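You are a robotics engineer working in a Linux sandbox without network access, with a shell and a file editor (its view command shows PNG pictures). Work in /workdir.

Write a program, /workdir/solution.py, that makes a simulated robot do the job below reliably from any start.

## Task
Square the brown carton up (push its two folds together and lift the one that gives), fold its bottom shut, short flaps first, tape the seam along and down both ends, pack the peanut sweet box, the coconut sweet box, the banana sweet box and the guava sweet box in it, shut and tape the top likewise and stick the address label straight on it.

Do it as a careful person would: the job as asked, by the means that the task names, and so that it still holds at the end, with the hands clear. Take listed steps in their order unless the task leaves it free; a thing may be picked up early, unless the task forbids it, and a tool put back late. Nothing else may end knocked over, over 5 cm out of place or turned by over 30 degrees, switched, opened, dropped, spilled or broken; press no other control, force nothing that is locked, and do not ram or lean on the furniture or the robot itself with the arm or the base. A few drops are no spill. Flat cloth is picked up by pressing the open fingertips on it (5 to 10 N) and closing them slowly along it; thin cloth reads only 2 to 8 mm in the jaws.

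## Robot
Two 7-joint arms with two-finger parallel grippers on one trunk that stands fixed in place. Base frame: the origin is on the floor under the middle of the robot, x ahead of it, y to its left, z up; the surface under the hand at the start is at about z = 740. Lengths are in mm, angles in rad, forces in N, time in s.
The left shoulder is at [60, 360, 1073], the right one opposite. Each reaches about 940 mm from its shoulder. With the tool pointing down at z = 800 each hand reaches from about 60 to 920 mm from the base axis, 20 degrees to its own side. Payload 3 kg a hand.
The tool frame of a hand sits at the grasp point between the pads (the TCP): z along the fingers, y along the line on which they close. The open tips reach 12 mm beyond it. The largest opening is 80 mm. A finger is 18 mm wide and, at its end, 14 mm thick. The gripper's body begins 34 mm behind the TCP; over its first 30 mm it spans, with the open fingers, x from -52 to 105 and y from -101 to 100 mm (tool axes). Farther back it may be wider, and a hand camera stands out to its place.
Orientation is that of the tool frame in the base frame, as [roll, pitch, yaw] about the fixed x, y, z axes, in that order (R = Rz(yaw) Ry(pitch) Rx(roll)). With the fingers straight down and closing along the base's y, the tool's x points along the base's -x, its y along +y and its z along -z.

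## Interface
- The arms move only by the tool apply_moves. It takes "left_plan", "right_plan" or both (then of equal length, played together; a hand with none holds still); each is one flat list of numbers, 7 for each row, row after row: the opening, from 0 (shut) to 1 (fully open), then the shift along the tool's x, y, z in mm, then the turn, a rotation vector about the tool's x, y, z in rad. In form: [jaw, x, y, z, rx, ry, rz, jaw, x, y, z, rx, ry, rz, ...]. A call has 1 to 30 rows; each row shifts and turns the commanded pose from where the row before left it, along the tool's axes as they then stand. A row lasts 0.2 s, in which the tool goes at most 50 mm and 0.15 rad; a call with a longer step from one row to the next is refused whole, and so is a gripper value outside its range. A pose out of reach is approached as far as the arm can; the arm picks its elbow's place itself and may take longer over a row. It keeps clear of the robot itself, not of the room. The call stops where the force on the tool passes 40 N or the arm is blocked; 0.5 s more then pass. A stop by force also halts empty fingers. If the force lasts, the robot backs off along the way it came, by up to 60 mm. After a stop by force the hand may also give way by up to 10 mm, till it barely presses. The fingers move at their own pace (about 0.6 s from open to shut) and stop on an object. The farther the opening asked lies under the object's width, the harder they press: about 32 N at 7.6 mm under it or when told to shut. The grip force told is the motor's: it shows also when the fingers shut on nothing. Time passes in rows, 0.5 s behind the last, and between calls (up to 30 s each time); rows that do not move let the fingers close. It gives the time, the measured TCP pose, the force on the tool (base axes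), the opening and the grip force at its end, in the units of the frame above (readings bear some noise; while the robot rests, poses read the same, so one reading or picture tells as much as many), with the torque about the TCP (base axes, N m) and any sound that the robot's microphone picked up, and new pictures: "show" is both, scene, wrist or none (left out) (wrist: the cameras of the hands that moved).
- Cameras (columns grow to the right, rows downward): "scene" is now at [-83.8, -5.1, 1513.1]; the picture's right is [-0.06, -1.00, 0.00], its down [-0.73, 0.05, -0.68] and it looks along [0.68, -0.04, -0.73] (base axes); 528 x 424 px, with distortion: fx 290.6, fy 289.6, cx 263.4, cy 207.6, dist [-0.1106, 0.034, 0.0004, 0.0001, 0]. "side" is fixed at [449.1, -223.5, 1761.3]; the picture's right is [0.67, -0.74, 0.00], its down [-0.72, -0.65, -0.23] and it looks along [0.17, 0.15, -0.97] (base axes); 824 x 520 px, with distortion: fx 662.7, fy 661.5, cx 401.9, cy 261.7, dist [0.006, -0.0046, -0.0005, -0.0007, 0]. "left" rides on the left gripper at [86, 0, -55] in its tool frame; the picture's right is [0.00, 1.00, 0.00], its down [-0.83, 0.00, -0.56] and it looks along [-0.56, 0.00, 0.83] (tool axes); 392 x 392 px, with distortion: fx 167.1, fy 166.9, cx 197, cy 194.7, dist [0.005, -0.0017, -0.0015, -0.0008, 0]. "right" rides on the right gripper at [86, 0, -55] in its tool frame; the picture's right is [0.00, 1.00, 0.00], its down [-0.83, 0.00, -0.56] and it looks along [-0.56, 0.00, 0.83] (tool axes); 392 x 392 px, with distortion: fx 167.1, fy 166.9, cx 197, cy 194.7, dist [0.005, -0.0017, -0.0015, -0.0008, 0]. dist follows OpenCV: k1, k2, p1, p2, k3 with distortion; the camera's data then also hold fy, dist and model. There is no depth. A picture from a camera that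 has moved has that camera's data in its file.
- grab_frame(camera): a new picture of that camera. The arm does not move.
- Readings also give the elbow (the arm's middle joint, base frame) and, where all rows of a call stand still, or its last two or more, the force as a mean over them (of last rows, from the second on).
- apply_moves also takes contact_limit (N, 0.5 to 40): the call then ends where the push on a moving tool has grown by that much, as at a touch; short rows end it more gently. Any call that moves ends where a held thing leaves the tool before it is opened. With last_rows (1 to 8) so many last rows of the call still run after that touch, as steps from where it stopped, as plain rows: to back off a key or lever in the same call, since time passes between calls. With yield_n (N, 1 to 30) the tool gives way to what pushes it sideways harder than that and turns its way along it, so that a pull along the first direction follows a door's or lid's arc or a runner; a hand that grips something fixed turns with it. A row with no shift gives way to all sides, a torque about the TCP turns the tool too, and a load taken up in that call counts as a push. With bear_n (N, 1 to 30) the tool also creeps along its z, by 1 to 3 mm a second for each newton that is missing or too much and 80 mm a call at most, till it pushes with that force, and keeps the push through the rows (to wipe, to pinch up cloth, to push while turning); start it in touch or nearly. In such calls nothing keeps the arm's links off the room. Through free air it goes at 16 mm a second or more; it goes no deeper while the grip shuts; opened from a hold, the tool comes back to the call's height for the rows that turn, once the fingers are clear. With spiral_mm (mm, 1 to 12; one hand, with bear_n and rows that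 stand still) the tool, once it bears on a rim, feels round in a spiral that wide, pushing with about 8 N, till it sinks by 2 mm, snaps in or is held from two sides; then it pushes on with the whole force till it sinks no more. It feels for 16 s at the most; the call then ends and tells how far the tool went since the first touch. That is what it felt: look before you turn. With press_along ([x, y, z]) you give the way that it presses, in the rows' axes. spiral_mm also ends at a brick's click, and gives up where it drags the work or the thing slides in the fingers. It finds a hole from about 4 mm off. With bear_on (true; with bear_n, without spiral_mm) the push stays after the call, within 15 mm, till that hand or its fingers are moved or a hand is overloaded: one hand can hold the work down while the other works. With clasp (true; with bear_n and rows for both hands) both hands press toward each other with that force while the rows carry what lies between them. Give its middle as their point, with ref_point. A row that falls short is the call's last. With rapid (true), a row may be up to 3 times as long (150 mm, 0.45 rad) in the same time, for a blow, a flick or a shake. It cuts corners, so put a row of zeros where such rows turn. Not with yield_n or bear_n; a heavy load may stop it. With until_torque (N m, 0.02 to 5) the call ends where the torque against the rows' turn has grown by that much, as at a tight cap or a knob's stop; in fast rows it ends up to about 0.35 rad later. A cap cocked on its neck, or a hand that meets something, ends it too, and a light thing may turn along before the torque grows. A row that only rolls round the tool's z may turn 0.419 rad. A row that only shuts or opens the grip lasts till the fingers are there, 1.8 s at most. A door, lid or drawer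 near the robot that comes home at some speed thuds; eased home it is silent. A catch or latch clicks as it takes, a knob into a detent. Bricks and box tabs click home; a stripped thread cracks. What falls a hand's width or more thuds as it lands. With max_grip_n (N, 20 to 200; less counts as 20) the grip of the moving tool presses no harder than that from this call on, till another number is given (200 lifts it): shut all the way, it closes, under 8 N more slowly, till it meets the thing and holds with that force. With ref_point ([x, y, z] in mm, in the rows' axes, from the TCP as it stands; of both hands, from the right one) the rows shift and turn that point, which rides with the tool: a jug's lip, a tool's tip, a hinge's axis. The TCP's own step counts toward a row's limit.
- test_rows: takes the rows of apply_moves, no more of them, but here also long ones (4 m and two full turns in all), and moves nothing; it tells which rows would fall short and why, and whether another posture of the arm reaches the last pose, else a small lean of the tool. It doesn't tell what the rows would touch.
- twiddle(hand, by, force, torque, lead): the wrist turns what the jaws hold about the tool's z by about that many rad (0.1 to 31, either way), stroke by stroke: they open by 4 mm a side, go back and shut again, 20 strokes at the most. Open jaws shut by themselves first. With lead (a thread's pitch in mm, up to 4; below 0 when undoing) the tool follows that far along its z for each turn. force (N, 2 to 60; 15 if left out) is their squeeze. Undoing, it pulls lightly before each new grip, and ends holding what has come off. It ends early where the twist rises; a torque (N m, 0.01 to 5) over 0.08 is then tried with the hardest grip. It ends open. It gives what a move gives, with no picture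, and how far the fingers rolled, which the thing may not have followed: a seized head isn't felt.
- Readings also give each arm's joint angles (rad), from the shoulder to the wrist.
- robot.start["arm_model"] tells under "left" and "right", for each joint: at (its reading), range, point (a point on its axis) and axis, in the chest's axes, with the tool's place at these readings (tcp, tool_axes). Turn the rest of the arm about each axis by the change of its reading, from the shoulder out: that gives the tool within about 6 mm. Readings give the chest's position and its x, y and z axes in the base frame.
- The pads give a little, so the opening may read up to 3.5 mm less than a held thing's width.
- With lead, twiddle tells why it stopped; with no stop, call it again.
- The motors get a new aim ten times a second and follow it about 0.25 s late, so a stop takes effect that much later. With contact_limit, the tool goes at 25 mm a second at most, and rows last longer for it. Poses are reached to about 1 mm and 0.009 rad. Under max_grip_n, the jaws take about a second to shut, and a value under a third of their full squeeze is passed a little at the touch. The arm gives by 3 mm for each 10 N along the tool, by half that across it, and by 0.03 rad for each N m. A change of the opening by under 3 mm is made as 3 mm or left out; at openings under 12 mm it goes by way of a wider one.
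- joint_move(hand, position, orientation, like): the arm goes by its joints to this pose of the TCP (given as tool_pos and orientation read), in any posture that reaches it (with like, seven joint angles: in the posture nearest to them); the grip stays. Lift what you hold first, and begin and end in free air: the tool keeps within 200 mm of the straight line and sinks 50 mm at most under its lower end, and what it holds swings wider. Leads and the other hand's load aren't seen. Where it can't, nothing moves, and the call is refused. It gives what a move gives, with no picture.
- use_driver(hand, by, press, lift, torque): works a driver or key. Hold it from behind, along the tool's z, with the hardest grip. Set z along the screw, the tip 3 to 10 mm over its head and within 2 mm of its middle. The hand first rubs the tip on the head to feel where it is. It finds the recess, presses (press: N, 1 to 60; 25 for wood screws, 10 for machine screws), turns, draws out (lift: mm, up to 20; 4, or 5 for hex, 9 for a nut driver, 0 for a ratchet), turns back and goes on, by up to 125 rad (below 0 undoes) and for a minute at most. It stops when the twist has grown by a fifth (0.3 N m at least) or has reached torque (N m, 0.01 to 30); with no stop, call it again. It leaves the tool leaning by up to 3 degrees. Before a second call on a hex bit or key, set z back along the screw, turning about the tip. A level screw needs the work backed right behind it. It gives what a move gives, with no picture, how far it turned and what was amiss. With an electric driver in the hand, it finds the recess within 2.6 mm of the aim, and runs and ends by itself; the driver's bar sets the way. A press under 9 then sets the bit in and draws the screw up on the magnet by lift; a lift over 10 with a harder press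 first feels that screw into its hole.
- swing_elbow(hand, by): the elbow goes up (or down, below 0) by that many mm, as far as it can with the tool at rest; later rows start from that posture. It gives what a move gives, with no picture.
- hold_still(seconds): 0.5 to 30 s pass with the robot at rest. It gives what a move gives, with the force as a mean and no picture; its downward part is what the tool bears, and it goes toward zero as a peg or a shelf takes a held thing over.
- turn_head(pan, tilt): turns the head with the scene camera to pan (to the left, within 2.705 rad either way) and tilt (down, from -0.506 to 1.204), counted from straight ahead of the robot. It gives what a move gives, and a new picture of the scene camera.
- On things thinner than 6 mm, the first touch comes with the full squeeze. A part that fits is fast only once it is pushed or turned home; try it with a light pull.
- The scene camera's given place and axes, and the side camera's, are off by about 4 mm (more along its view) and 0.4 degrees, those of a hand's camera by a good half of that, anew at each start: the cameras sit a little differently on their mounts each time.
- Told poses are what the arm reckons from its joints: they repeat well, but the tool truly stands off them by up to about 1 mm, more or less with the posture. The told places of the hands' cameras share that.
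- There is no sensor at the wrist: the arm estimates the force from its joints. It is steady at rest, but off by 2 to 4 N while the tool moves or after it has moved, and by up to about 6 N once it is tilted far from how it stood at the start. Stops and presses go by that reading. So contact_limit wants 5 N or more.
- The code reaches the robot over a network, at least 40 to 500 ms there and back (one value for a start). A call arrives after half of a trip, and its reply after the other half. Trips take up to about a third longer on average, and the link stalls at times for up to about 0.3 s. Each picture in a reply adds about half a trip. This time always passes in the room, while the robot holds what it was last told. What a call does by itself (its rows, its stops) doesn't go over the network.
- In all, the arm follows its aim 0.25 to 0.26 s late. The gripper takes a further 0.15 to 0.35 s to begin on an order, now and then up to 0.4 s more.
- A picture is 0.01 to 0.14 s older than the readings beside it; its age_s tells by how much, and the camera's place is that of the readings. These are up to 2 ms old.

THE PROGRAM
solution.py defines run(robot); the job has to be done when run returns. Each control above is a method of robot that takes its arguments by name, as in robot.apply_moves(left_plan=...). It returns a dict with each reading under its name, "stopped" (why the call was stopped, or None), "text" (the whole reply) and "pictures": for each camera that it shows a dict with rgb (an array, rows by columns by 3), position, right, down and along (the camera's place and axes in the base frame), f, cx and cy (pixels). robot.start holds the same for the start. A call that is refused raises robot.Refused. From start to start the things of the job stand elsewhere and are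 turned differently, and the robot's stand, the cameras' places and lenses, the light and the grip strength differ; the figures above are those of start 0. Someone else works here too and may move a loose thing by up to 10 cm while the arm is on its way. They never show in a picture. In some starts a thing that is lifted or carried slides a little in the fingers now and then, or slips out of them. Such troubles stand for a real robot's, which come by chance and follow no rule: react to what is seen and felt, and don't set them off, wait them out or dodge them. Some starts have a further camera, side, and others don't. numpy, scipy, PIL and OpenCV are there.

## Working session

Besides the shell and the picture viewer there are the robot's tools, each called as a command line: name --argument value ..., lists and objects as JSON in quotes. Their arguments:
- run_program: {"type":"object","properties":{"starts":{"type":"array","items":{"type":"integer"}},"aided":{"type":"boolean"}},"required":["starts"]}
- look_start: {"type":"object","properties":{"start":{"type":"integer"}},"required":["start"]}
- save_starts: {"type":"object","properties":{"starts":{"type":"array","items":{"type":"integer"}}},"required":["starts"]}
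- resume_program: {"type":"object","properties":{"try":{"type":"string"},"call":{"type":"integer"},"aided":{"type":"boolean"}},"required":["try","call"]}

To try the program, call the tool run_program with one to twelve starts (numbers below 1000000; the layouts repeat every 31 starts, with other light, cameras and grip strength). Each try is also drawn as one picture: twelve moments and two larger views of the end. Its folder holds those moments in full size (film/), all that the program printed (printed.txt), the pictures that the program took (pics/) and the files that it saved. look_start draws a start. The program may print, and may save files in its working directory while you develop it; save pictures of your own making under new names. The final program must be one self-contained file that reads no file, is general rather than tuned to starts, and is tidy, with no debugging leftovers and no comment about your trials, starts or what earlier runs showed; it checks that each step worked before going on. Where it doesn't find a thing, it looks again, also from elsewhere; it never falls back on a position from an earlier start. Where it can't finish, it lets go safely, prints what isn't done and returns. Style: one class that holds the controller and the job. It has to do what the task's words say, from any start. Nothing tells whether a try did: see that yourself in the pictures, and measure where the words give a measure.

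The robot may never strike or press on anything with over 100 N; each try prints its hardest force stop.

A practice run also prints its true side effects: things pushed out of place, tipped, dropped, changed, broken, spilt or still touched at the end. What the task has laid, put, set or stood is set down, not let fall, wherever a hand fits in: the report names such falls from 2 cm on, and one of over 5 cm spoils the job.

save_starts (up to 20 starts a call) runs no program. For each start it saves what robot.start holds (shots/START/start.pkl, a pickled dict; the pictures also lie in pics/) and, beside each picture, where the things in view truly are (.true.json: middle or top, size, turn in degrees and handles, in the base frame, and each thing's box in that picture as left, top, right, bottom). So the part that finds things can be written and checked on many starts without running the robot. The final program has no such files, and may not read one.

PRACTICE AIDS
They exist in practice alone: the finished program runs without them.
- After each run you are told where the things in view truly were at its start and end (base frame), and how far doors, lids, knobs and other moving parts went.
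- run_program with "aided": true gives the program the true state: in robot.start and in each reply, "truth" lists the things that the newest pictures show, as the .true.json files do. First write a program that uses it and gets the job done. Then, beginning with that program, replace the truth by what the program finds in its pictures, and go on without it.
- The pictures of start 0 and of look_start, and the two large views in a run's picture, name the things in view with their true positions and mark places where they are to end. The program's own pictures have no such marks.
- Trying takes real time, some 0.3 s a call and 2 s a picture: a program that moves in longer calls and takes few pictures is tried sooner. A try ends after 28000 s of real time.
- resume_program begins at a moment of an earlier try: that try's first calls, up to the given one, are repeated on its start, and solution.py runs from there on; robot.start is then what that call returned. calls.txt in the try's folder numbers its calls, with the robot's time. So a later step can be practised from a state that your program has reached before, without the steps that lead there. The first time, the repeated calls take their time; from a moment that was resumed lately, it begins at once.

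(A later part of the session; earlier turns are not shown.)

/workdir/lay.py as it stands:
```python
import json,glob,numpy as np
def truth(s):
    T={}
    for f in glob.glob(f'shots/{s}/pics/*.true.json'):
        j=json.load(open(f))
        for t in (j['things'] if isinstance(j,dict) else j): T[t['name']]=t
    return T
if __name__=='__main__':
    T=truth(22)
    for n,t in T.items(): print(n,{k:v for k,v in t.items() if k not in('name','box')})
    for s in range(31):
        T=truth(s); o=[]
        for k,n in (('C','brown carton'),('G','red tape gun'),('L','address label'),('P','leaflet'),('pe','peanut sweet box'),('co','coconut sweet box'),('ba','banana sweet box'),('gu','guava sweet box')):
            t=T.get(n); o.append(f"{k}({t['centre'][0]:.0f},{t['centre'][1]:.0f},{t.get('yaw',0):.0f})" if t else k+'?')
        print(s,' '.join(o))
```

```bash
cd /workdir; cat src/e_flaps.py src/g_pack.py src/h_label.py src/y_run.py src/z_tail.py
```

```text
    # ---------------------------------------------------------------- flaps and tape

    def fold_short_flaps(self):
        self.find_carton()
        outward = {'left': -self.along, 'right': self.along}

        def push(hand, angle, back=0):
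            hinge = self.centre + (HALF_LENGTH + BOARD / 2) * outward[hand] + SHORT_HINGE * UP
            point, normal = on_flap(hinge, -outward[hand], angle, np.interp(angle, [0, 55, 85], [62, 55, 42]))
            lean = 25 if hand == 'left' else np.interp(angle, [0, 20, 80], [2, 8, 20])
            return touching(tool(heading(-outward[hand]), lean), point + back * normal, normal)

        start, aside = dict(zip(HANDS, np.minimum(self.flaps[2:], 0))), -130 * np.cross(UP, self.along) + 50 * UP
        self.move(right=pose(self.centre + (60, -200, 250), tool(90)))
        self.move(**{h: [(shift(push(h, start[h], 20), 90 * UP if h == 'left' else aside), 0.0), push(h, start[h], 20)] for h in HANDS})
        self.move(**{h: push(h, start[h], 6) for h in HANDS}, step=15)
        self.move(**{h: [push(h, angle) for angle in range(0, 106, 15)] for h in HANDS}, step=6)
        self.note('shorts')
        self.wait(12)
        self.move(**{h: [push(h, 80), push(h, 60), push(h, 45, 10), shift(push(h, 45, 10), 70 * UP)] for h in HANDS}, step=20)
        self.move(left=shift(self.target['left'], 200 * Y), right=pose(self.centre + (30, -200, 250), tool(90)))
        self.flaps[2:] = 63, 63

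    def fold_long_flaps(self):
        """The right hand keeps the short flaps down until the left long flap lies over them."""
        self.find_carton()
        opened = dict(zip(HANDS, self.flaps))
        across = np.cross(UP, self.along)

        def push(hand, angle, back=0):
            outward = SIDE[hand] * across
            hinge = self.centre + (HALF_WIDTH + BOARD / 2) * outward + LONG_HINGE * UP
            point, normal = on_flap(hinge, -outward, angle, np.interp(angle, [0, 25, 50, 80], [66, 64, 58, 50]))
            return touching(tool(heading(-outward), 35), point + back * normal, normal, 48)

        def come(hand, back):
            ready = shift(push(hand, opened[hand]), back * SIDE[hand] * across)
            self.move(**{hand: [(shift(ready, 90 * UP), 0.6), ready]})

        holder = pose(self.centre - 44 * across + (SHORT_HINGE - 2) * UP, tool(heading(across)))
        self.move(right=[(shift(holder, 150 * UP), 1.0), shift(holder, 70 * UP)])
        self.move(right=holder, step=8)
        self.note('holder')
        come('left', 35)
        self.move(left=[push('left', angle) for angle in np.linspace(opened['left'], 50, 8)], step=6)
        self.note('left 50')
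        self.move(right=shift(holder, 140 * UP))
        self.note('holder out')
        come('right', 55)
        self.move(right=[push('right', angle) for angle in np.linspace(opened['right'], 50, 8)], step=6)
        self.note('right 50')
        self.move(**{h: [push(h, angle) for angle in (60, 70, 80, 92)] for h in HANDS}, step=5)
        self.note('both')
        self.wait(8)
        self.move(**{h: [push(h, 70), push(h, 50), push(h, 35), shift(push(h, 35), 80 * UP)] for h in HANDS}, step=15)
        self.flaps = [53, 53, 90, 90]

    def hold_seam(self):
        """The left hand presses both long flaps shut near the robot's end of the seam."""
        hold = touching(tool(heading(self.along), 10), self.centre - 65 * self.along + LID * UP, UP, 80)
        self.park('right')
        self.move(left=[(shift(hold, 130 * UP), 1.0), shift(hold, 70 * UP)])
        self.move(left=shift(hold, 8 * UP), step=8)
        self.grip('left', 0.3)
        self.move(left=shift(hold, -7 * UP), step=3)

    def grip_gun(self, in_gun):
        self.move(right=self.way_to('right', shift(self.gun @ in_gun, 45 * UP), 0.6))
        self.move(right=self.gun @ in_gun, step=10, spare=PARTS['gun'])
        self.grip('right', 0, max_grip_n=200, spare=PARTS['gun'])
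        for part in PARTS['gun']:
            del self.things[part]

    def release_gun(self):
        self.grip('right', 0.6)
        self.nudge('right', 60 * UP)
        self.note_place('gun', self.gun)

    def shift_gun(self, goal):
        """Slides the lying gun with the fingers leaning forward, in which pose they reach farther."""
        in_gun = pose(GUN_GRIP, tool(0, 15))
        self.grip_gun(in_gun)
        self.move(right=goal @ in_gun, step=10)
        self.gun = goal
        self.release_gun()

    def take_gun(self):
        self.gun = self.gun_home = self.find('gun')
        self.in_gun = pose(GUN_GRIP, tool(0, np.interp(self.centre[0], [505, 545], [-20, -10])))
        missing = 25 - slack('right', self.gun @ self.in_gun)
        if missing > 0:
            self.shift_gun(shift(self.gun, 1.2 * missing * unit((shoulder('right') - self.gun[:3, 3]) * (1, 1, 0))))
        self.grip_gun(self.in_gun)
        way = self.gun_way()
        self.move(right=way[1:-1], step=20, turn=4)
        self.feel_roller()
        self.move(right=way[-1])
        self.gun_note('up')

    def feel_roller(self):
        """Sets the roller on the table to learn how far the gun stands out of the fingers."""
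        def height(frame):
            return place(frame @ np.linalg.inv(self.in_gun), ROLLER)[2] - ROLLER_RADIUS - TABLE

        before = self.force('right')[2]
        self.nudge('right', (6 - height(self.target['right'])) * UP)
        while self.force('right')[2] - before < 5:
            if height(self.target['right']) < -15:
                raise Trouble('the tape gun is not in the hand')
            self.nudge('right', -3 * UP, step=2)
            print('  feel', height(self.target['right']), height(self.measured('right')), self.force('right')[2] - before)
        self.in_gun = shift(self.in_gun, -height(self.measured('right')) * X)

    def gun_way(self):
        """Stands the gun up beside the carton. Its nose stays on the table, or it would droop in the fingers."""
        upright = gun_frame(vec(max(600, self.edge + 50), min(self.centre[1] - 200, -420), 0), -UP, -X)
        rim = ROLLER + vec(*[(ROLLER_RADIUS * cos(a), ROLLER_RADIUS * sin(a), z) for a in range(0, 360, 15) for z in (-29, 27)])
        way = []
        for part in np.linspace(0, 1, 10):
            orientation = self.gun[:3, :3] @ cv2.Rodrigues(part * turn_between(self.gun, upright))[0]
            roller = (1 - part) * place(self.gun, ROLLER) + part * place(upright, ROLLER)
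            frame = pose(roller - orientation @ ROLLER, orientation)
            rise = TABLE + np.interp(part, [0, 0.1, 0.7, 1], [0, 0.5, 1.5, 30]) - place(frame, rim)[:, 2].min()
            way.append(shift(frame, rise * UP) @ self.in_gun)
        return way + [shift(way[-1], (self.centre[2] - TABLE + 50) * UP)]

    def put_gun_back(self):
        way = self.gun_way()[::-1]
        self.move(right=way[:2])
        self.move(right=way[2:], step=20, turn=4)
        self.gun_note('down')
        self.release_gun()
        if np.linalg.norm(self.gun[:3, 3] - self.gun_home[:3, 3]) > 15:
            self.gun = self.find('gun')
            self.shift_gun(self.gun_home)
        self.park('right')

    def run_tape(self, ex=0, ez=0):
        """Rolls the tape up the far end, along the seam toward the robot and down the near end.

        The roller is aimed a few mm inside the card, and less so at the two edges, where it would jam.
        """
        across, end = np.cross(UP, self.along), HALF_LENGTH + BOARD

        def at(along, up, tilt):
            roller = self.centre + (along + ex) * self.along + (LID + up + ez) * UP
            down, travel = -sin(tilt) * self.along - cos(tilt) * UP, sin(tilt) * UP - cos(tilt) * self.along
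            return gun_frame(roller, down, travel) @ self.in_gun

        def go(*stages, step=5):
            self.move(right=[at(*stage) for stage in stages], step=step)
            print(stages[-1], np.round(place(self.measured('right') @ np.linalg.inv(self.in_gun), ROLLER) - self.centre - LID * UP, 1), self.force('right'), self.gap('right'), self.heard[self.told:]); self.told = len(self.heard)

        go((end + 35, 50, 0), (end + 25, -48, 0), step=30)
        go((end + 14, -48, 0), (end + 3, -44, 0), step=3)
        go((end + 3, 3, 0))
        go((end + 2, 10, 0), (end - 2, 12, 0), step=3)
        go((end - 12, 9.5, 0), (end - 22, 7.5, 0), (45, 7.5, 0))
        side = touching(tool(heading(-across), 30), self.centre + 58 * across + LID * UP, UP, 80)
        lifted = shift(self.target['left'], 40 * UP)
        self.move(left=[lifted, shift(lifted, 120 * across), (shift(side, 40 * across + 40 * UP), 1.0), shift(side, 8 * UP)])
        self.move(left=shift(side, -9 * UP), step=3)
        go((-30, 7, -15), (-end, 6, -45))
        go((-end - 10, 5, -48), (-end - 11, -1, -50), step=3)
        go((-end - 7, -9, -50), (-end - 4, -16, -50), step=3)
        go((-end - 4, -48, -50))
        go((-end - 25, -48, -50))
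        self.move(right=[at(-end - 28, 10, -45), at(-end, 90, -30)], left=[shift(side, 40 * UP), shift(side, 150 * across + 100 * UP)], step=25)
        self.note('off')

    def tape(self):
        self.find_carton()
        self.hold_seam()
        self.flaps = [90] * 4
        self.find_carton('right')
        self.take_gun()
        self.run_tape()
        self.park('left')
        self.put_gun_back()

    def put_sweet(self, name, end, base):
        """Lowers the held box into the far (end 1) or near (end -1) half of the carton, onto the height base."""
        width, height = SWEETS[name][1:]
        yaw = heading(self.along) - (0 if end > 0 else 180)
        on_floor = base < TABLE + 10
        orientation = tool(yaw, 6 if on_floor else 0)

        def at(out, z):
            return pose(vec(*(self.centre + end * out * self.along)[:2], z), orientation)

        out, low = (55, TABLE + 61) if on_floor else (45, base + height - 4)
        self.move(left=self.way_to('left', at(40, 930), height=1000))
        self.move(left=[at(40, 862), at(out, 838)], step=12)
        self.move(left=at(out, low), step=5)
        self.note('down'); print(self.measured('left')[:3, 3]); self.sweets()
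        self.grip('left', (width + 12) / 80)
        self.move(left=[at(out, 838), at(40, 862)], step=15)
        self.move(left=at(40, 1000))
        self.sweets()

    def grasps(self, name, box, tilted):
        """The ways to take a box by its long sides, each with its clearance, the best first."""
        length, width, height = SWEETS[name]
        offset, tilt = (length / 2 - 10, 28) if tilted else (-7, 0)
        jaw, found = min(1, (width + 22) / 80), []
        for yaw in wrap(heading(box[:3, 0]) + vec(0, 180) + 45) - 45:
            grasp = pose(box[:3, 3] + spin(UP, yaw) @ vec(offset, 0, height / 2 + 1), tool(yaw, -tilt))
            room = min(self.clearance('left', shift(grasp, rise * UP), jaw, [name])[0] for rise in (0, 20, 40))
            room = min(room, slack('left', shift(grasp, 50 * UP)))
            if -190 < yaw < 90:
                found.append((min(room, 12) - abs(yaw + 60) / 100, room, grasp, jaw))
        return [entry[1:] for entry in sorted(found, key=lambda entry: -entry[0])]

    def slide(self, hand, name, touch, goal):
        """Presses the fingertips on a thing at the pose touch and slides it along the table to the pose goal."""
        self.move(**{hand: self.way_to(hand, shift(touch, 25 * UP), 0.2)})
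        self.move(**{hand: shift(touch, -3 * UP)}, step=3, spare=[name])
        print('press', self.force(hand))
        self.move(**{hand: shift(goal, -3 * UP)}, step=8, turn=4, spare=[name])
        print('slid', self.force(hand))
        self.nudge(hand, 100 * UP, spare=[name])
        self.note_place(name, goal @ np.linalg.inv(touch) @ self.places[name])

    def free_sweet(self, name, tilted):
        """Slides a box that stands too close to something to where the hand can take it."""
        box, size = self.things[name]
        outline = lattice(-vec(*size) / 2, vec(*size) / 2)
        others = [thing for other, thing in self.things.items() if other != name]

        def room(frame):
            return min(box_distance(place(frame, outline), *thing) for thing in others)

        top, outward = box[:3, 3] + size[2] / 2 * UP, heading(box[:3, 3] - shoulder('left'))
        touches = [touching(tool(outward + turn, pitch), top, UP, 16) for turn, pitch in ((0, 0), (-90, 0), (90, 0), (0, 10))]
        touch = max(touches, key=lambda frame: min(12, self.clearance('left', frame, 0.2, [name])[0], slack('left', frame) - 5))
        for distance in range(20, 200, 20):
            for direction in range(0, 360, 20):
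                by = distance * spin(UP, direction) @ X
                if (min(room(shift(box, part * by)) for part in np.linspace(0.1, 1, 10)) > min(room(box) - 1, 10)
                        and self.grasps(name, shift(box, by), tilted)[0][0] > 14):
                    print('slide', by)
                    return self.slide('left', name, touch, shift(touch, by))
        raise Trouble(f'there is no room to take the {name} sweet box')

    def take_sweet(self, name, tilted):
        """Picks a box up with the left hand and gives the hand's pose in the box's frame."""
        for _ in range(6):
            box = self.find(name)
            room, grasp, jaw = self.grasps(name, box, tilted)[0]
            if room < 5:
                self.free_sweet(name, tilted)
                continue
            self.move(left=self.way_to('left', shift(grasp, 70 * UP), jaw, 980), spare=[name])
            if not self.recognise(name, [self.view('left')], box[:3, 3]) or np.linalg.norm(self.places[name][:3, 3] - box[:3, 3]) > 6:
                continue
            self.move(left=grasp, step=8, spare=[name])
            del self.things[name]
            gap = self.grip('left', 0, max_grip_n=20)
            print('gap', gap)
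            if abs(gap + 1 - SWEETS[name][1]) < 4:
                self.move(left=shift(grasp, 110 * UP))
                return np.linalg.inv(box) @ grasp
            self.grip('left', jaw)
            self.nudge('left', 110 * UP)
            self.note_place(name, box)
        raise Trouble(f'the {name} sweet box cannot be picked up')

    def free_place(self, name, needed):
        """The nearest place beside the needed points from which a box can easily be taken again."""
        size, now = SWEETS[name], self.places[name]
        outline = lattice(-vec(*size) / 2, vec(*size) / 2)
        others = [thing for other, thing in self.things.items() if other != name]
        places = [level(x, y, yaw, now[2, 3]) for x in np.arange(self.edge + 60, 850, 25)
                  for y in np.arange(-150, self.left_edge - 65, 25) for yaw in (0, -45, -90, -135)]
        places.sort(key=lambda frame: np.linalg.norm(frame[:3, 3] - now[:3, 3]))
        for gap in (40, 25, 12):
            for frame in places:
                if (min(box_distance(place(frame, outline), *thing) for thing in others) > gap and box_distance(needed, frame, size) > 25
                        and all(self.grasps(name, frame, tilted)[0][0] > min(gap, 14) for tilted in (False, True))):
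                    return frame
        raise Trouble(f'there is no free place for the {name} sweet box')

    def set_aside(self, name, goal):
        in_box = self.take_sweet(name, False)
        down = self.grasps(name, goal, False)[0][1]
        self.move(left=self.way_to('left', shift(down, 60 * UP), height=880))
        self.move(left=down, step=8)
        self.grip('left', (SWEETS[name][1] + 14) / 80)
        self.nudge('left', 80 * UP)
        self.note_place(name, down @ np.linalg.inv(in_box))

    def clear_boxes(self, needed, names):
        """Sets the boxes aside that lie where the carton needs room, the one that is easiest to take first."""
        self.park('right')
        while names:
            name = max(names, key=lambda name: self.grasps(name, self.places[name], False)[0][0])
            names.remove(name)
            self.set_aside(name, self.free_place(name, needed))
        self.park('left')

    def pack(self):
        levels = {1: TABLE + 2 * BOARD, -1: TABLE + 2 * BOARD}
        for name, end in zip(SWEETS, (1, -1, 1, -1)):
            self.take_sweet(name, levels[end] < TABLE + 10)
            self.loose.remove(name)
            self.find_carton('right')
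            self.put_sweet(name, end, levels[end])
            levels[end] += SWEETS[name][2]
        self.park('left')

    # ---------------------------------------------------------------- the label

    def take_label(self):
        """Pinches the end of the label that stands over the feeder's edge and draws it off."""
        label = self.find('label')
        ahead = label[:3, 0]
        orientation = aim(cos(35) * ahead - sin(35) * UP, np.cross(UP, ahead))
        pinch = pose(place(label, (13 - LABEL[0] / 2, 0, 2)) - 12 * orientation[:, 2], orientation)
        del self.things['label']
        self.move(left=self.way_to('left', shift(pinch, 10 * UP - 30 * ahead), 0.3, 950))
        self.move(left=[shift(pinch, -25 * ahead), pinch], step=5, spare=['feeder'])
        self.grip('left', 0, max_grip_n=200)
        self.move(left=shift(pinch, -90 * orientation[:, 2]), step=5, spare=['feeder'])
        self.nudge('left', 130 * UP)

    def stick_label(self):
        """Lays the label beside the seam, free end first, and presses it on."""
        self.find_carton('right')
        across = np.cross(UP, self.along)
        orientation = aim(cos(38) * self.along - sin(38) * UP, across)

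        def at(angle, back=0):
            tips = self.centre + 38 * across + (40 - back - 87 * cos(angle)) * self.along + (LID + 87 * sin(angle)) * UP
            return pose(tips - 12 * orientation[:, 2], orientation)

        self.move(left=[shift(at(45), 80 * UP), shift(at(45), 15 * UP)])
        self.move(left=[at(angle) for angle in (45, 35, 25, 15, 11)], step=4)
        self.grip('left', 0.12)
        self.move(left=shift(at(11, 30), 8 * UP), step=3)
        self.nudge('left', 100 * UP)
        self.find_carton('right')
        dabs = [touching(tool(heading(self.along), 5), self.centre + 38 * np.cross(UP, self.along) + along * self.along + LID * UP, UP, 24)
                for along in (30, 10, -10, -30, -50)]
        self.move(left=[(shift(dabs[0], 70 * UP), 0.3), shift(dabs[0], 12 * UP)])
        for dab in dabs:
            self.move(left=[shift(dab, 8 * UP), shift(dab, -5 * UP), None, None], step=4)
            print('dab', self.force('left'))
            self.move(left=shift(dab, 8 * UP))
        self.park('left')

    # ---------------------------------------------------------------- the job

    def steps(self):
        return ['survey', 'choose_spots', 'square_up', 'stand_up', 'spread_flaps', 'fold_short_flaps', 'fold_long_flaps', 'tape', 'turn_over',
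                'spread_flaps', 'pack', 'fold_short_flaps', 'fold_long_flaps', 'tape', 'take_label', 'stick_label']


def run(robot):
    CartonPacker(robot).run()
```

```bash
cd /workdir; cat dev.py aid.py exp/full.py; cat sim.py m4.py; cat off.py; cat mont.py; cat last.sh
```

```text
import pickle, os, base64
np.set_printoptions(suppress=True, precision=2, linewidth=220)
CK = None
import builtins
def print(*a, **k):
    with open('out.txt', 'a') as f: builtins.print(*a, **k, file=f)
    if a and str(a[0]).startswith(('TROUBLE', 'DONE', 'Not done')): builtins.print(*a)
class Count:
    def __init__(s, r, n): s._r, s.n, s.start, s.Refused = r, n, r.start, r.Refused
    def __getattr__(s, k):
        f = getattr(s._r, k)
        def g(**kw):
            s.n += 1
            return f(**kw)
        return g
class Dev(CartonPacker):
    truth = {}
    def carton_views(s, hands):
        s.truth = {}
        return super().carton_views(hands)
    def take(s, o):
        t = o.get('truth')
        if t:
            s.truth = dict(s.truth)
            for k in (t['things'] if isinstance(t, dict) else t): s.truth[k['name']] = k
        with open('log.txt', 'a') as f:
            f.write(f"{s.robot.n} t={o.get('t')} " + ' | '.join(f"{h[0]} {o.get(h + '_tool_pos')} F{o.get(h + '_contact_force')} g{o.get(h + '_finger_gap')} q{o.get(h + '_joint angles')}" for h in HANDS) + f" {o.get('heard') or ''} {o.get('stopped') or ''}\n")
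        return super().take(o)
    def true_carton(s, cams=('side', 'scene')):
        if cams: s.truth = {}
        for c in cams:
            s.picture(c)
            if sum(n.startswith('brown carton') for n in s.truth) >= 7: break
        t = {n[13:]: v for n, v in s.truth.items() if n.startswith('brown carton')}
        w = [v['now'] if 'back' not in n else 180 - v['now'] for n, v in t.items() if n.endswith('wall')]
        th = np.mean(w) if w else 90; e = vec(cos(th), 0, sin(th)); n = vec(-sin(th), 0, cos(th))
        mid = {'front': vec(0, 0, -1.75), 'back': 150 * e + vec(0, 0, 1.75), 'left': vec(-105, 0, 0) + 75 * e + 1.75 * n, 'right': vec(105, 0, 0) + 75 * e - 1.75 * n}
        A = []; B = []
        for k, v in t.items():
            p = k.split()
            if k == '': A.append(mid['front']); B.append(v['centre'])
            elif p[-1] == 'wall': A.append(mid[p[0]]); B.append(v['centre'])
            elif p[-1] == 'flap': A.append(mid[p[0]] + vec(0, (51 if p[0] in ('front', 'back') else 47) * (1 if p[1] == 'top' else -1), 0)); B.append(v['pivot'])
        if len(A) < 3: return None, th, ''
        A = np.array(A) - 75 * e; B = np.array(B, float)
        R = Rotation.align_vectors(B - B.mean(0), A - A.mean(0))[0].as_matrix(); c = B.mean(0) - R @ A.mean(0)
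        sh = lambda n: ''.join(w[0] if w not in ('back', 'bottom') else {'back': 'k', 'bottom': 'B'}[w] for w in n.split()[:2])
        return pose(c, np.c_[R[:, 0], -R[:, 2], R[:, 1]]), th, ' '.join(f"{sh(n)}={v['now']:.0f}" for n, v in sorted(t.items()) if n.endswith('flap'))
    def note(s, tag=''):
        if 'truth' not in s.robot.start: return None, 0
        K, th, fl = s.true_carton()
        where = f"c={np.round(K[:3, 3])} x={K[:3, 0]} z={K[:3, 2]}" if K is not None else '?'
        print(f" #{s.robot.n} t={s.reading['t']:.0f} {tag}: {where} th={th:.1f} {fl} Fl{s.force('left')} Fr{s.force('right')} {' '.join(s.heard[s.told:])}")
        s.told = len(s.heard)
        return K, th
    told = 0
    def checkpoint(s, name):
        d = {k: v for k, v in s.__dict__.items() if k not in ('robot', 'reading', 'ck', 'truth')}
        s.ck[name] = (s.robot.n, d)
        s.ck[name] = pickle.loads(pickle.dumps(s.ck[name]))
        pickle.dump(s.ck, open('ck.pkl', 'wb'))
    def play(s, steps):
        s.ck = {}
        for st in steps:
            name = st if isinstance(st, str) else st[0]
            s.checkpoint(name)
            print('STEP', name, 'call', s.robot.n, 't', round(s.reading['t']))
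            try:
                getattr(s, st)() if isinstance(st, str) else st[1](s)
            except Trouble as e:
                print('TROUBLE', name, s.robot.n, e); s.note('trouble'); s.checkpoint('trouble')
                for h in HANDS: print(h, s.measured(h)[:3, 3], s.reading[h + '_joint angles'])
                return
        s.checkpoint('end'); print('DONE')
def boot(robot):
    n, d = pickle.loads(base64.b64decode(CK)) if CK else (0, {})
    s = Dev(Count(robot, n)); s.__dict__.update(d); return s
def sweets(s):
    if 'truth' not in s.robot.start and not s.truth: return
    s.truth = {}; s.picture('left')
    print('   ', [(n[:3], np.round(np.array(t['centre']) - s.centre * [1, 1, 0]).tolist(), t['yaw'], t.get('tilt')) for n, t in s.truth.items() if 'sweet' in n and np.linalg.norm(np.array(t['centre']) - s.centre) < 150])
Dev.sweets = sweets
def _gun_note(s, tag):
    if 'truth' not in s.robot.start and not s.truth: return
    s.truth = {}; s.picture('right'); t = s.truth.get('red tape gun')
    if not t: return print(tag, 'gun unseen')
    G = np.linalg.inv(s.measured('right') @ np.linalg.inv(s.in_gun)); c, h = place(G, t['centre']), place(G, t['handles'][0])
    print('  gun', tag, 'centre', np.round(c, 1), 'handle', np.round(h, 1), 'droop %.1f' % np.degrees(np.arctan2(h[2] - c[2], c[0] - h[0])), s.force('right'))
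Dev.gun_note = _gun_note
def _recognise(s, name, views, *a):
    ok = CartonPacker.recognise(s, name, views, *a)
    t = s.truth.get({'gun': 'red tape gun', 'label': 'address label'}.get(name, name + ' sweet box'))
    f = s.places.get(name, np.eye(4))
    print('  see', name, ok, '%.2f' % s.match, f[:2, 3], '%.1f' % heading(f[:3, 0]), 'err %s %.1f' % (f[:2, 3] - t['centre'][:2], wrap(heading(f[:3, 0]) - t['yaw'], 90)) if t else '')
    return ok
Dev.recognise = _recognise
def _fit_carton(s, *a):
    try:
        r = CartonPacker.fit_carton(s, *a)
    finally:
        K, th, fl = s.true_carton(()) if s.truth else (None, 0, '')
        print(f'  #{s.robot.n} carton {s.match:.2f}', s.centre, end=' ')
    print('yaw %.1f' % r[0], np.round(r[1]), f'| err {s.centre - K[:3, 3]} {wrap(r[0] - heading(K[:3, 0]), 180):.1f} th={th:.0f} {fl}' if K is not None else '')
    return r
Dev.fit_carton = _fit_carton

def run(robot):
    s = boot(robot); steps = s.steps(); names = [n + '2' * (n in steps[:i]) for i, n in enumerate(steps)]
    todo = [(a, lambda s, b=b: getattr(s, b)()) for a, b in zip(names, steps)]
    s.play(todo[names.index(FROM) if FROM else 0:names.index(UNTIL) + 1 if UNTIL else None])
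"""kinematic dry runs of src/*.py with truth for perception: exec(open('sim.py').read())"""
import glob, pickle, sys, time, builtins
exec(''.join(open(f).read() for f in sorted(glob.glob('/workdir/src/*.py'))))
np.set_printoptions(suppress=True, precision=1, linewidth=200)
from mock import Mock
import kin
LAY = pickle.load(open('/workdir/layouts.pkl', 'rb'))
say = builtins.print
def print(*a): pass
class Sim(CartonPacker):
    told = 0; match = 1
    def __init__(s, lay=None, verbose=False):
        super().__init__(Mock(verbose=verbose)); s.true = {}; s.lay = lay
        if lay:
            s.true = {n: level(*lay[n], TABLE + SWEETS[n][2] / 2) for n in SWEETS}
            s.true.update(flat=level(*lay['flat']), gun=level(*lay['gun'], GUN_HEIGHT), label=level(*lay['label'], TABLE + 75))
    def note(s, *a): pass
    gun_note = sweets = feel_roller = calibrate = note
    def view(s, cam): return SimpleNamespace(matrix=np.zeros((3, 4)), seen=np.zeros((9, 9), np.uint8))
    def find_surroundings(s, view):
        s.edge, s.left_edge = s.lay['edge'], max(330, max(s.lay[n][1] for n in SWEETS) + 70)
        board = pose((s.lay['poster'] - 96 - 25, -280, TABLE), spin(Y, 24))
        s.things['poster'] = (shift(board, board[:3, :3] @ (40, 0, 150)), (80, 680, 310))
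    def recognise(s, name, views, *a): s.note_place(name, s.true[name]); return True
    def fit_carton(s, hands, shape, yaw, angles): s.carton_views(hands); return yaw, list(angles)
    def drag(s, way, *a): super().drag(way, *a); s.true['flat'] = way[-1]
    def slide(s, hand, name, touch, goal): super().slide(hand, name, touch, goal); s.true[name] = goal @ np.linalg.inv(touch) @ s.true[name]
    def set_aside(s, name, goal): super().set_aside(name, goal); s.true[name] = goal
    def take_sweet(s, name, tilted):
        s.width = SWEETS[name][1] - 1; r = super().take_sweet(name, tilted); return r
    width = 0
    def gap(s, hand): return s.width if s.jaw[hand] == 0 and hand == 'left' else super().gap(hand)
    def tried(s, *steps):
        n = len(s.robot.bad)
        try:
            for st in steps: getattr(s, st)()
        except Trouble as e:
            import traceback; return f'{st}: {e} ' + '<'.join(f'{f.name}:{f.lineno}' for f in traceback.extract_tb(e.__traceback__)[-2:-1])
        bad = s.robot.bad[n:]
        return ' '.join(sorted({f'{h[0]}:{f}:{w:.2f}' for h, f, w in bad if w == max(b[2] for b in bad if b[:2] == (h, f)) and w > .02}))
import os; os.chdir('/workdir'); import sys; sys.path.insert(0,'.')
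exec(open('sim.py').read())
for n in map(int,sys.argv[2:]) if len(sys.argv)>2 else range(31):
    s=Sim(LAY[n]); out=[]; t=time.time(); moved=[]
    sa=s.set_aside; s.set_aside=lambda a,b:(moved.append(a[:2]),sa(a,b))
    fs=s.free_sweet; s.free_sweet=lambda a,b:(moved.append('~'+a[:2]),fs(a,b))
    for st in s.steps()[:int(sys.argv[1])]:
        r=s.tried(st)
        if st=='choose_spots': info=f"{s.flat_spot[:2,3]} {vec(*s.spot)} room {s.room(s.reserved):.0f}"
        if r: out.append(st[:10]+'> '+r)
        if r.startswith(st+':'): break
    say(n,info,moved,out,'%.0fs'%(time.time()-t))
"""offline access to the perception: exec(open('off.py').read())"""
import glob, json, re, sys, time
exec(''.join(open(f).read() for f in sorted(glob.glob('/workdir/src/*.py'))))
np.set_printoptions(suppress=True, precision=1, linewidth=200)
import data, kin
class Off(CartonPacker):
    def __init__(s):
        s.reading = {}; s.hand_points = np.vstack([lattice(*p) for p in HAND_PARTS]); s.greys = {}; s.edge = 500.; s.things = {}; s.mounts = {h: [] for h in HANDS}; s.places = {}; s.loose = list(SWEETS)
    def picture(s, cam): return s.pic
    def see(s, cam, pic, frames=None, gaps=None, elbows=None):
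        s.pic = pic
        for h in HANDS:
            T = (frames or {}).get(h, pose((380, 560 * SIDE[h], 1100), tool()))
            if h == cam:
                R = vec(pic['right'], pic['down'], pic['along']).T @ vec((0, 1, 0), (-.826, 0, -.563), (-.563, 0, .826)); T = pose(pic['position'] - R @ vec(86, 0, -55), R)
            s.reading.update({h + '_tool_pos': T[:3, 3], h + '_orientation': Rotation.from_matrix(T[:3, :3]).as_euler('xyz'), h + '_finger_gap': (gaps or {}).get(h, 80), h + '_elbow': (elbows or {}).get(h, (0, 420 * SIDE[h], 1400))})
        v = s.view(cam); v.pic = pic; return v
def show(v, shapes=(), k=2, ev=None):
    p = v.pic; lens = vec((p['f'], 0, p['cx']), (0, p['fy'], p['cy']), (0, 0, 1))
    im = cv2.undistort(p['rgb'], lens, vec(*p['dist']))[..., ::-1] if ev is None else np.uint8(np.dstack([(evidence(v, ev) + 1) * 110] * 3))
    im = cv2.resize(np.uint8(im * (0.6 + 0.4 * v.seen[..., None])), None, fx=k, fy=k, interpolation=cv2.INTER_CUBIC)
    for sh in shapes:
        for part in sh: cv2.polylines(im, [cv2.convexHull(np.int32((project(v, part)[0] + .5) * k * 16 - 8))], True, (0, 255, 0), 1, cv2.LINE_AA, 4)
    return im

import pickle
def off(run, ck=None):
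    d = glob.glob('/workdir/runs/' + run)[0]; c = pickle.load(open(d + '/ck.pkl', 'rb')); o = Off(); o.__dict__.update(c[ck or list(c)[-1]][1]); o.dir = d
    o.shot = lambda n, **k: (lambda f: o.see(f.split('_')[-1][:-4], data.load(f), **k))(glob.glob(f'{d}/pics/{n:03d}_*.png')[0])
    return o
import sys
from PIL import Image, ImageDraw
def mont(files,out,cols,scale=1,labels=None):
    ims=[Image.open(f).convert('RGB') if isinstance(f,str) else f for f in files]
    w=int(max(i.width for i in ims)*scale);h=int(max(i.height for i in ims)*scale)
    rows=(len(ims)+cols-1)//cols
    M=Image.new('RGB',(w*cols,h*rows))
    for k,i in enumerate(ims):
        i=i.resize((int(i.width*scale),int(i.height*scale)),Image.LANCZOS)
        d=ImageDraw.Draw(i); d.text((3,3),labels[k] if labels else (files[k][-30:] if isinstance(files[k],str) else str(k)),fill=(255,255,0))
        M.paste(i,((k%cols)*w,(k//cols)*h))
    M.save(out)
if __name__=='__main__':
    mont(sys.argv[4:],sys.argv[1],int(sys.argv[2]),float(sys.argv[3]))
#!/bin/bash
# last.sh cams... : montage of the last picture of each camera of the latest run
d=$(ls -d runs/* | tail -1); f=""
for c in "$@"; do f="$f $(ls $d/pics/*_$c.png | tail -1)"; done
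python3 - $f <<'P'
import sys
from PIL import Image
ims=[Image.open(f).convert('RGB') for f in sys.argv[1:]]
h=520; ims=[i.resize((int(i.width*h/i.height),h),Image.LANCZOS) for i in ims]
M=Image.new('RGB',(sum(i.width for i in ims),h)); x=0
for i in ims: M.paste(i,(x,0)); x+=i.width
M.save('v/m.png')
P
```

```bash
cd /workdir; python3 laytab.py 2>/dev/null | head -40; ls runs/085_start9 runs/085_start9/film; cat runs/085_start9/out.txt | tail -70
```

```text
0  edge 456 flat 642,-279,-86     feed 792,58,-97     gun -              post -             
1  edge 500 flat 689,-233,-179    feed -              gun -              post -             
2  edge 494 flat 657,-252,-99     feed -              gun 714,-566,10    post -             
3  edge 502 flat 642,-303,-79     feed -              gun 768,-648,15    post -             
4  edge 452 flat 652,-146,-94     feed -              gun -              post -             
5  edge 446 flat 672,-310,-109    feed 688,-34,-76    gun -              post -             
6  edge 558 flat 737,-217,-108    feed 810,278,-83    gun -              post -             
7  edge 396 flat 591,-286,-78     feed 704,215,-90    gun -              post -             
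8  edge 500 flat 675,-362,-92     feed 863,-8,-72     gun -              post -             
9  edge 554 flat 706,-231,-102    feed -              gun 864,-450,5     post -             
10 edge 398 flat 600,-130,-90     feed 746,210,-90    gun -              post -             
11 edge 452 flat 684,-186,-76     feed 807,238,-77    gun -              post -             
12 edge 452 flat 642,-242,-85     feed 832,81,-107    gun -              post -             
13 edge 442 flat 681,-286,-80     feed 780,21,-72     gun -              post -             
14 edge 500 flat 704,-345,-84     feed 851,6,-79      gun -              post -             
15 edge 446 flat 597,-371,-69     feed 840,-14,-100   gun -              post -             
16 edge 452 flat 621,-352,-57     feed 854,-88,-62    gun -              post -             
17 edge 498 flat 700,-280,-90     feed 846,60,-90     gun -              post -             
18 edge 496 flat 656,-302,-99     feed 846,60,-90     gun -              post -             
19 edge 500 flat 729,-267,-88     feed 795,40,-97     gun -              post -             
20 edge 452 flat 689,-395,-98     feed -              gun -              post -             
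21 edge 406 flat 631,-345,-25     feed 799,61,-61     gun -              post -             
22 edge 396 flat 556,-180,-90     feed 746,110,-90    gun 614,-566,10    post -             
23 edge 496 flat 741,-271,-73     feed -              gun -              post -             
24 edge 252 flat 481,-151,20      feed 657,116,-83    gun 485,-483,24    post -             
25 edge 400 flat 529,-261,-103    feed 748,177,-90    gun -              post -             
26 edge 238 flat 395,-323,-101    feed 665,-18,-72    gun -              post -             
27 edge 502 flat 743,-335,-64     feed 902,-38,-90    gun -              post -             
28 edge 498 flat 700,-130,-90     feed -              gun -              post -             
29 edge 550 flat 713,-202,-97     feed -              gun -              post -             
30 edge 398 flat 584,-340,-59     feed 725,12,-122    gun 603,-632,7     post -             
runs/085_start9:
calls.txt
ck.pkl
film
film.png
log.txt
out.txt
pics
printed.txt
solution.py

runs/085_start9/film:
00_0s.png
01_16s.png
02_41s.png
03_84s.png
04_142s.png
05_175s.png
06_249s.png
07_315s.png
08_439s.png
09_609s.png
10_678s.png
11_766s.png
(133.5, -48, 0) [132.9   1.6 -47.8] [ 1.2 -0.7 -5.4] 22.0 []
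(111.5, -44, 0) [118.9   1.8 -43.8] [ 8.2 -1.7 -5.4] 22.1 ['rip']
(111.5, 3, 0) [113.6   1.8   3.4] [ 4.  -3.1 -2.4] 22.1 ['rip']
(106.5, 12, 0) [106.6   2.4  12. ] [ 3.  -0.7 -6.2] 22.0 []
(45, 7.5, 0) [45.1  3.5 11.1] [ 1.6 -1.4  4.6] 22.0 ['rip', 'rip']
(-108.5, 6, -45) [-107.3   -0.9    7.3] [ 1.3 -1.2 -1. ] 22.3 ['rip', 'rip', 'rip', 'rip', 'rip', 'rip', 'rip', 'rip']
(-119.5, -1, -50) [-119.4   -1.9   -1.3] [ 1.9 -2.4 -5.5] 22.0 []
(-112.5, -16, -50) [-117.1   -1.   -18.8] [-3.   0.1 -3.5] 22.1 ['rip']
(-112.5, -48, -50) [-116.3   -1.1  -50.6] [-1.8 -1.3 -4.5] 22.1 ['rip']
(-133.5, -48, -50) [-134.    -1.5  -47.4] [ 0.8 -1.9 -7. ] 22.1 []
 #242 t=440 off: c=[ 642. -106.  866.] x=[-1.   -0.01  0.  ] z=[-0.  0. -1.] th=89.8 kB=90 fB=90 ft=2 lB=90 rB=90 Fl[ 0.9 -1.3 -0.5] Fr[ 0.9 -1.4 -5.9] snap
  gun down centre [ 0.   0.1 -0.2] handle [-93.6 -18.   -0.4] droop -0.1 [-1.4  0.   0.6]
  see gun True 0.94 [ 819.   -445.13] 3.9 err [-1.   -0.13] -0.1
STEP turn_over call 274 t 494
  #278 carton 0.87 [ 643.91 -108.07  867.  ] yaw 0.5 [101. 112. 130. 112.] | err [ 1.91 -2.07  0.8 ] -0.2 th=90 kB=90 kt=1 fB=90 ft=2 lB=90 rB=90
 #285 t=509 clasped: c=[ 643. -108.  866.] x=[-1.   -0.01  0.  ] z=[-0.  0. -1.] th=89.8 kB=90 kt=1 fB=90 ft=1 lB=90 rB=90 rt=-0 Fl[1.8 8.1 2.3] Fr[  0.9 -11.6  -1.6] 
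 #288 t=515 tipped: c=[ 645. -107.  859.] x=[-0. -0.  1.] z=[-1. -0. -0.] th=89.8 kB=90 kt=1 fB=90 ft=1 lB=90 rB=90 rt=-0 Fl[ 1.9  6.6 -0.9] Fr[  0.8 -11.9   0.8] 
 #299 t=529 clasped: c=[ 647. -108.  848.] x=[-0.   -0.01  1.  ] z=[-1.   -0.01 -0.  ] th=89.8 kB=90 kt=7 fB=90 ft=7 lt=0 rB=90 rt=-0 Fl[1.8 9.3 1.5] Fr[  1.4 -12.2  -0.7] 
 #302 t=535 tipped: c=[ 646. -108.  800.] x=[ 1.  0. -0.] z=[ 0. -0.  1.] th=89.8 kB=90 kt=7 fB=90 ft=7 lt=0 rB=90 rt=-0 Fl[-0.3  8.3 -0.4] Fr[  2.5 -11.4  -0.9] 
STEP spread_flaps2 call 308 t 546
  #312 carton 0.90 [ 647.16 -110.57  792.75] yaw 0.3 [7. 9. 7. 5.] | err [ 2.16 -2.57  0.55] -0.2 th=90 kB=90 kt=2 fB=90 ft=2 lt=0 rt=-0
 #317 t=562 spread: c=[ 645. -110.  792.] x=[1. 0. 0.] z=[-0. -0.  1.] th=89.8 kB=90 kt=-76 fB=90 ft=-74 lt=0 rt=-0 Fl[-0.1 -2.5  5.3] Fr[2.6 1.5 5.8] 
STEP pack call 320 t 570
  see coconut True 0.75 [640.9  282.04] 117.9 err [1.9  1.04] -0.1
  see banana True 0.93 [757.49  74.73] 139.7 err [ 1.49 -1.27] -0.3
  see guava True 0.94 [765.16 301.39] 106.5 err [1.16 0.39] -0.5
  see peanut True 0.84 [641.94 124.44] 138.5 err [0.94 0.44] 0.5
  see peanut True 0.88 [641.04 125.06] -41.7 err [0.04 1.06] 0.3
gap 51.1
  #335 carton 0.95 [ 644.85 -136.88  792.75] yaw -0.3 [-59. -43.   8.   4.] | err [1.01 1.05 0.58] 0.2 th=90 kt=-43 fB=90 ft=-42 lt=0 rB=90 rt=-0
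 #342 t=603 down: c=[ 644. -138.  792.] x=[ 1.   -0.01 -0.  ] z=[0. 0. 1.] th=89.8 kB=90 kt=-67 fB=90 ft=-68 lB=90 rB=90 rt=-0 Fl[-1.8 -0.4 24.2] Fr[2.2 0.6 0.5] 
[ 701.4 -139.8  818.3]
    [('pea', [40.0, -3.0, 783.0], 1.0, 34)]
    [('pea', [55.0, -4.0, 766.0], -1.0, 0)]
  see banana True 0.92 [755.27  74.89] 140.9 err [-0.73 -1.11] 0.9
  see guava True 0.95 [763.46 301.27] 107.6 err [-0.54  0.27] 0.6
  see coconut True 0.88 [639.83 283.09] 117.7 err [0.83 2.09] -0.3
  see coconut True 0.96 [638.69 281.64] 117.6 err [-0.31  0.64] -0.4
gap 54.2
  #365 carton 0.87 [ 645.02 -135.17  792.75] yaw -0.5 [-59. -43.  15.   5.] | err [1.71 1.33 0.65] -0.1 th=90 kt=-43 fB=90 ft=-42 lt=0 rt=-0
 #372 t=648 down: c=[ 643. -137.  792.] x=[ 1.   -0.01  0.  ] z=[-0. -0.  1.] th=89.8 kB=90 kt=-73 fB=90 ft=-67 lB=90 lt=0 rB=90 Fl[-3.1 -1.1 26.8] Fr[ 2.2 -0.1 -0.4] 
[ 592.9 -138.6  816.8]
    [('pea', [55.0, -6.0, 766.0], -1.0, 0), ('coc', [-37.0, -3.0, 786.0], -179.0, 33)]
    [('pea', [54.0, -5.0, 766.0], -1.0, 0), ('coc', [-54.0, -3.0, 764.0], -179.0, 0)]
  see guava True 0.95 [765.29 301.52] 106.4 err [1.29 0.52] -0.6
  see banana True 0.96 [757.24  75.39] 140.1 err [ 1.24 -0.61] 0.1
slide [-10.    17.32   0.  ]
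press [-2.8  1.1  9.4]
slid [ 1.9 -2.5  6.6]
  see guava True 0.94 [764.82 301.69] 106.7 err [0.82 0.69] -0.3
  see banana True 0.98 [745.61  92.87] 139.9 err [-0.39 -0.13] -0.1
  see banana True 0.97 [746.03  92.55] 140.1 err [ 0.03 -0.45] 0.1
gap 47.2
  #406 carton 0.70 [ 629.36 -148.57  792.75] yaw -5.2 [-71. -35.  37.   1.] | err [-2.62  1.63  0.43] 0.2 th=90 kt=-43 fB=90 ft=-61 lB=90 lt=0 rB=90 rt=-0
 #413 t=709 down: c=[ 632. -150.  792.] x=[ 1.   -0.09 -0.  ] z=[ 0. -0.  1.] th=89.8 kB=90 kt=-58 fB=90 ft=-70 lB=90 rB=90 rt=-0 Fl[-0.7  2.1 13.2] Fr[ 2.3 -0.7 -2.5] 
[ 675.8 -153.9  818.1]
    [('pea', [60.0, -9.0, 766.0], -6.0, 0), ('coc', [-48.0, 1.0, 764.0], 176.0, 0), ('ban', [55.0, -6.0, 804.0], -5.0, 1)]
    [('pea', [60.0, -9.0, 766.0], -5.0, 0), ('coc', [-47.0, 1.0, 764.0], 176.0, 0), ('ban', [55.0, -5.0, 800.0], -5.0, 0)]
  see guava True 0.97 [762.94 301.59] 106.6 err [-1.06  0.59] -0.4
  see guava True 0.96 [763.28 301.18] 106.7 err [-0.72  0.18] -0.3
gap 49.0
  #436 carton 0.61 [ 631.52 -148.79  792.75] yaw -5.3 [-70.  27.  50.   2.] | err [-0.66  1.75  0.66] -0.0 th=90 kB=90 kt=-43 ft=-61 lt=0 rt=-0
 #443 t=754 down: c=[ 632. -151.  792.] x=[ 1.   -0.09  0.  ] z=[-0. -0.  1.] th=89.8 kB=90 kt=-57 fB=90 ft=-69 lB=90 lt=0 rB=90 Fl[-2.8  0.7 11.2] Fr[ 1.3 -0.3 -0.8] 
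[ 588.2 -145.4  818.3]
    [('pea', [57.0, -9.0, 766.0], -5.0, 0), ('coc', [-50.0, 1.0, 764.0], 176.0, 0), ('ban', [52.0, -5.0, 800.0], -5.0, 0), ('gua', [-53.0, 4.0, 800.0], -5.0, 1)]
    [('pea', [57.0, -9.0, 766.0], -5.0, 0), ('coc', [-50.0, -0.0, 764.0], 176.0, 0), ('ban', [52.0, -5.0, 800.0], -5.0, 0), ('gua', [-52.0, 4.0, 799.0], -5.0, 0)]
TROUBLE pack 452 out of reach: left hand would fall short: row 15, 16, 17, 18, 19, 20, 21, 22, 23 (row 15: joint 2, 7 at its end (1 is at the shoulder); short by 22.0 mm and 0.14 rad; another posture of the arm reaches the last pose)
 #453 t=764 trouble: c=[ 632. -151.  792.] x=[ 1.   -0.09 -0.  ] z=[ 0. -0.  1.] th=89.8 kt=-43 fB=90 ft=-61 lB=90 lt=0 rt=-0 Fl[-0.4 -2.2  0.5] Fr[ 1.2 -0.4 -0.2] 
left [ 591.7 -145.3  998.3] [0.7, 0.66, 0.084, 1.293, -0.056, 1.192, -2.443]
right [ 558.3 -343.1 1141.4] [0.871, -0.461, -0.902, 2.29, 0.246, 0.955, -1.356]
```

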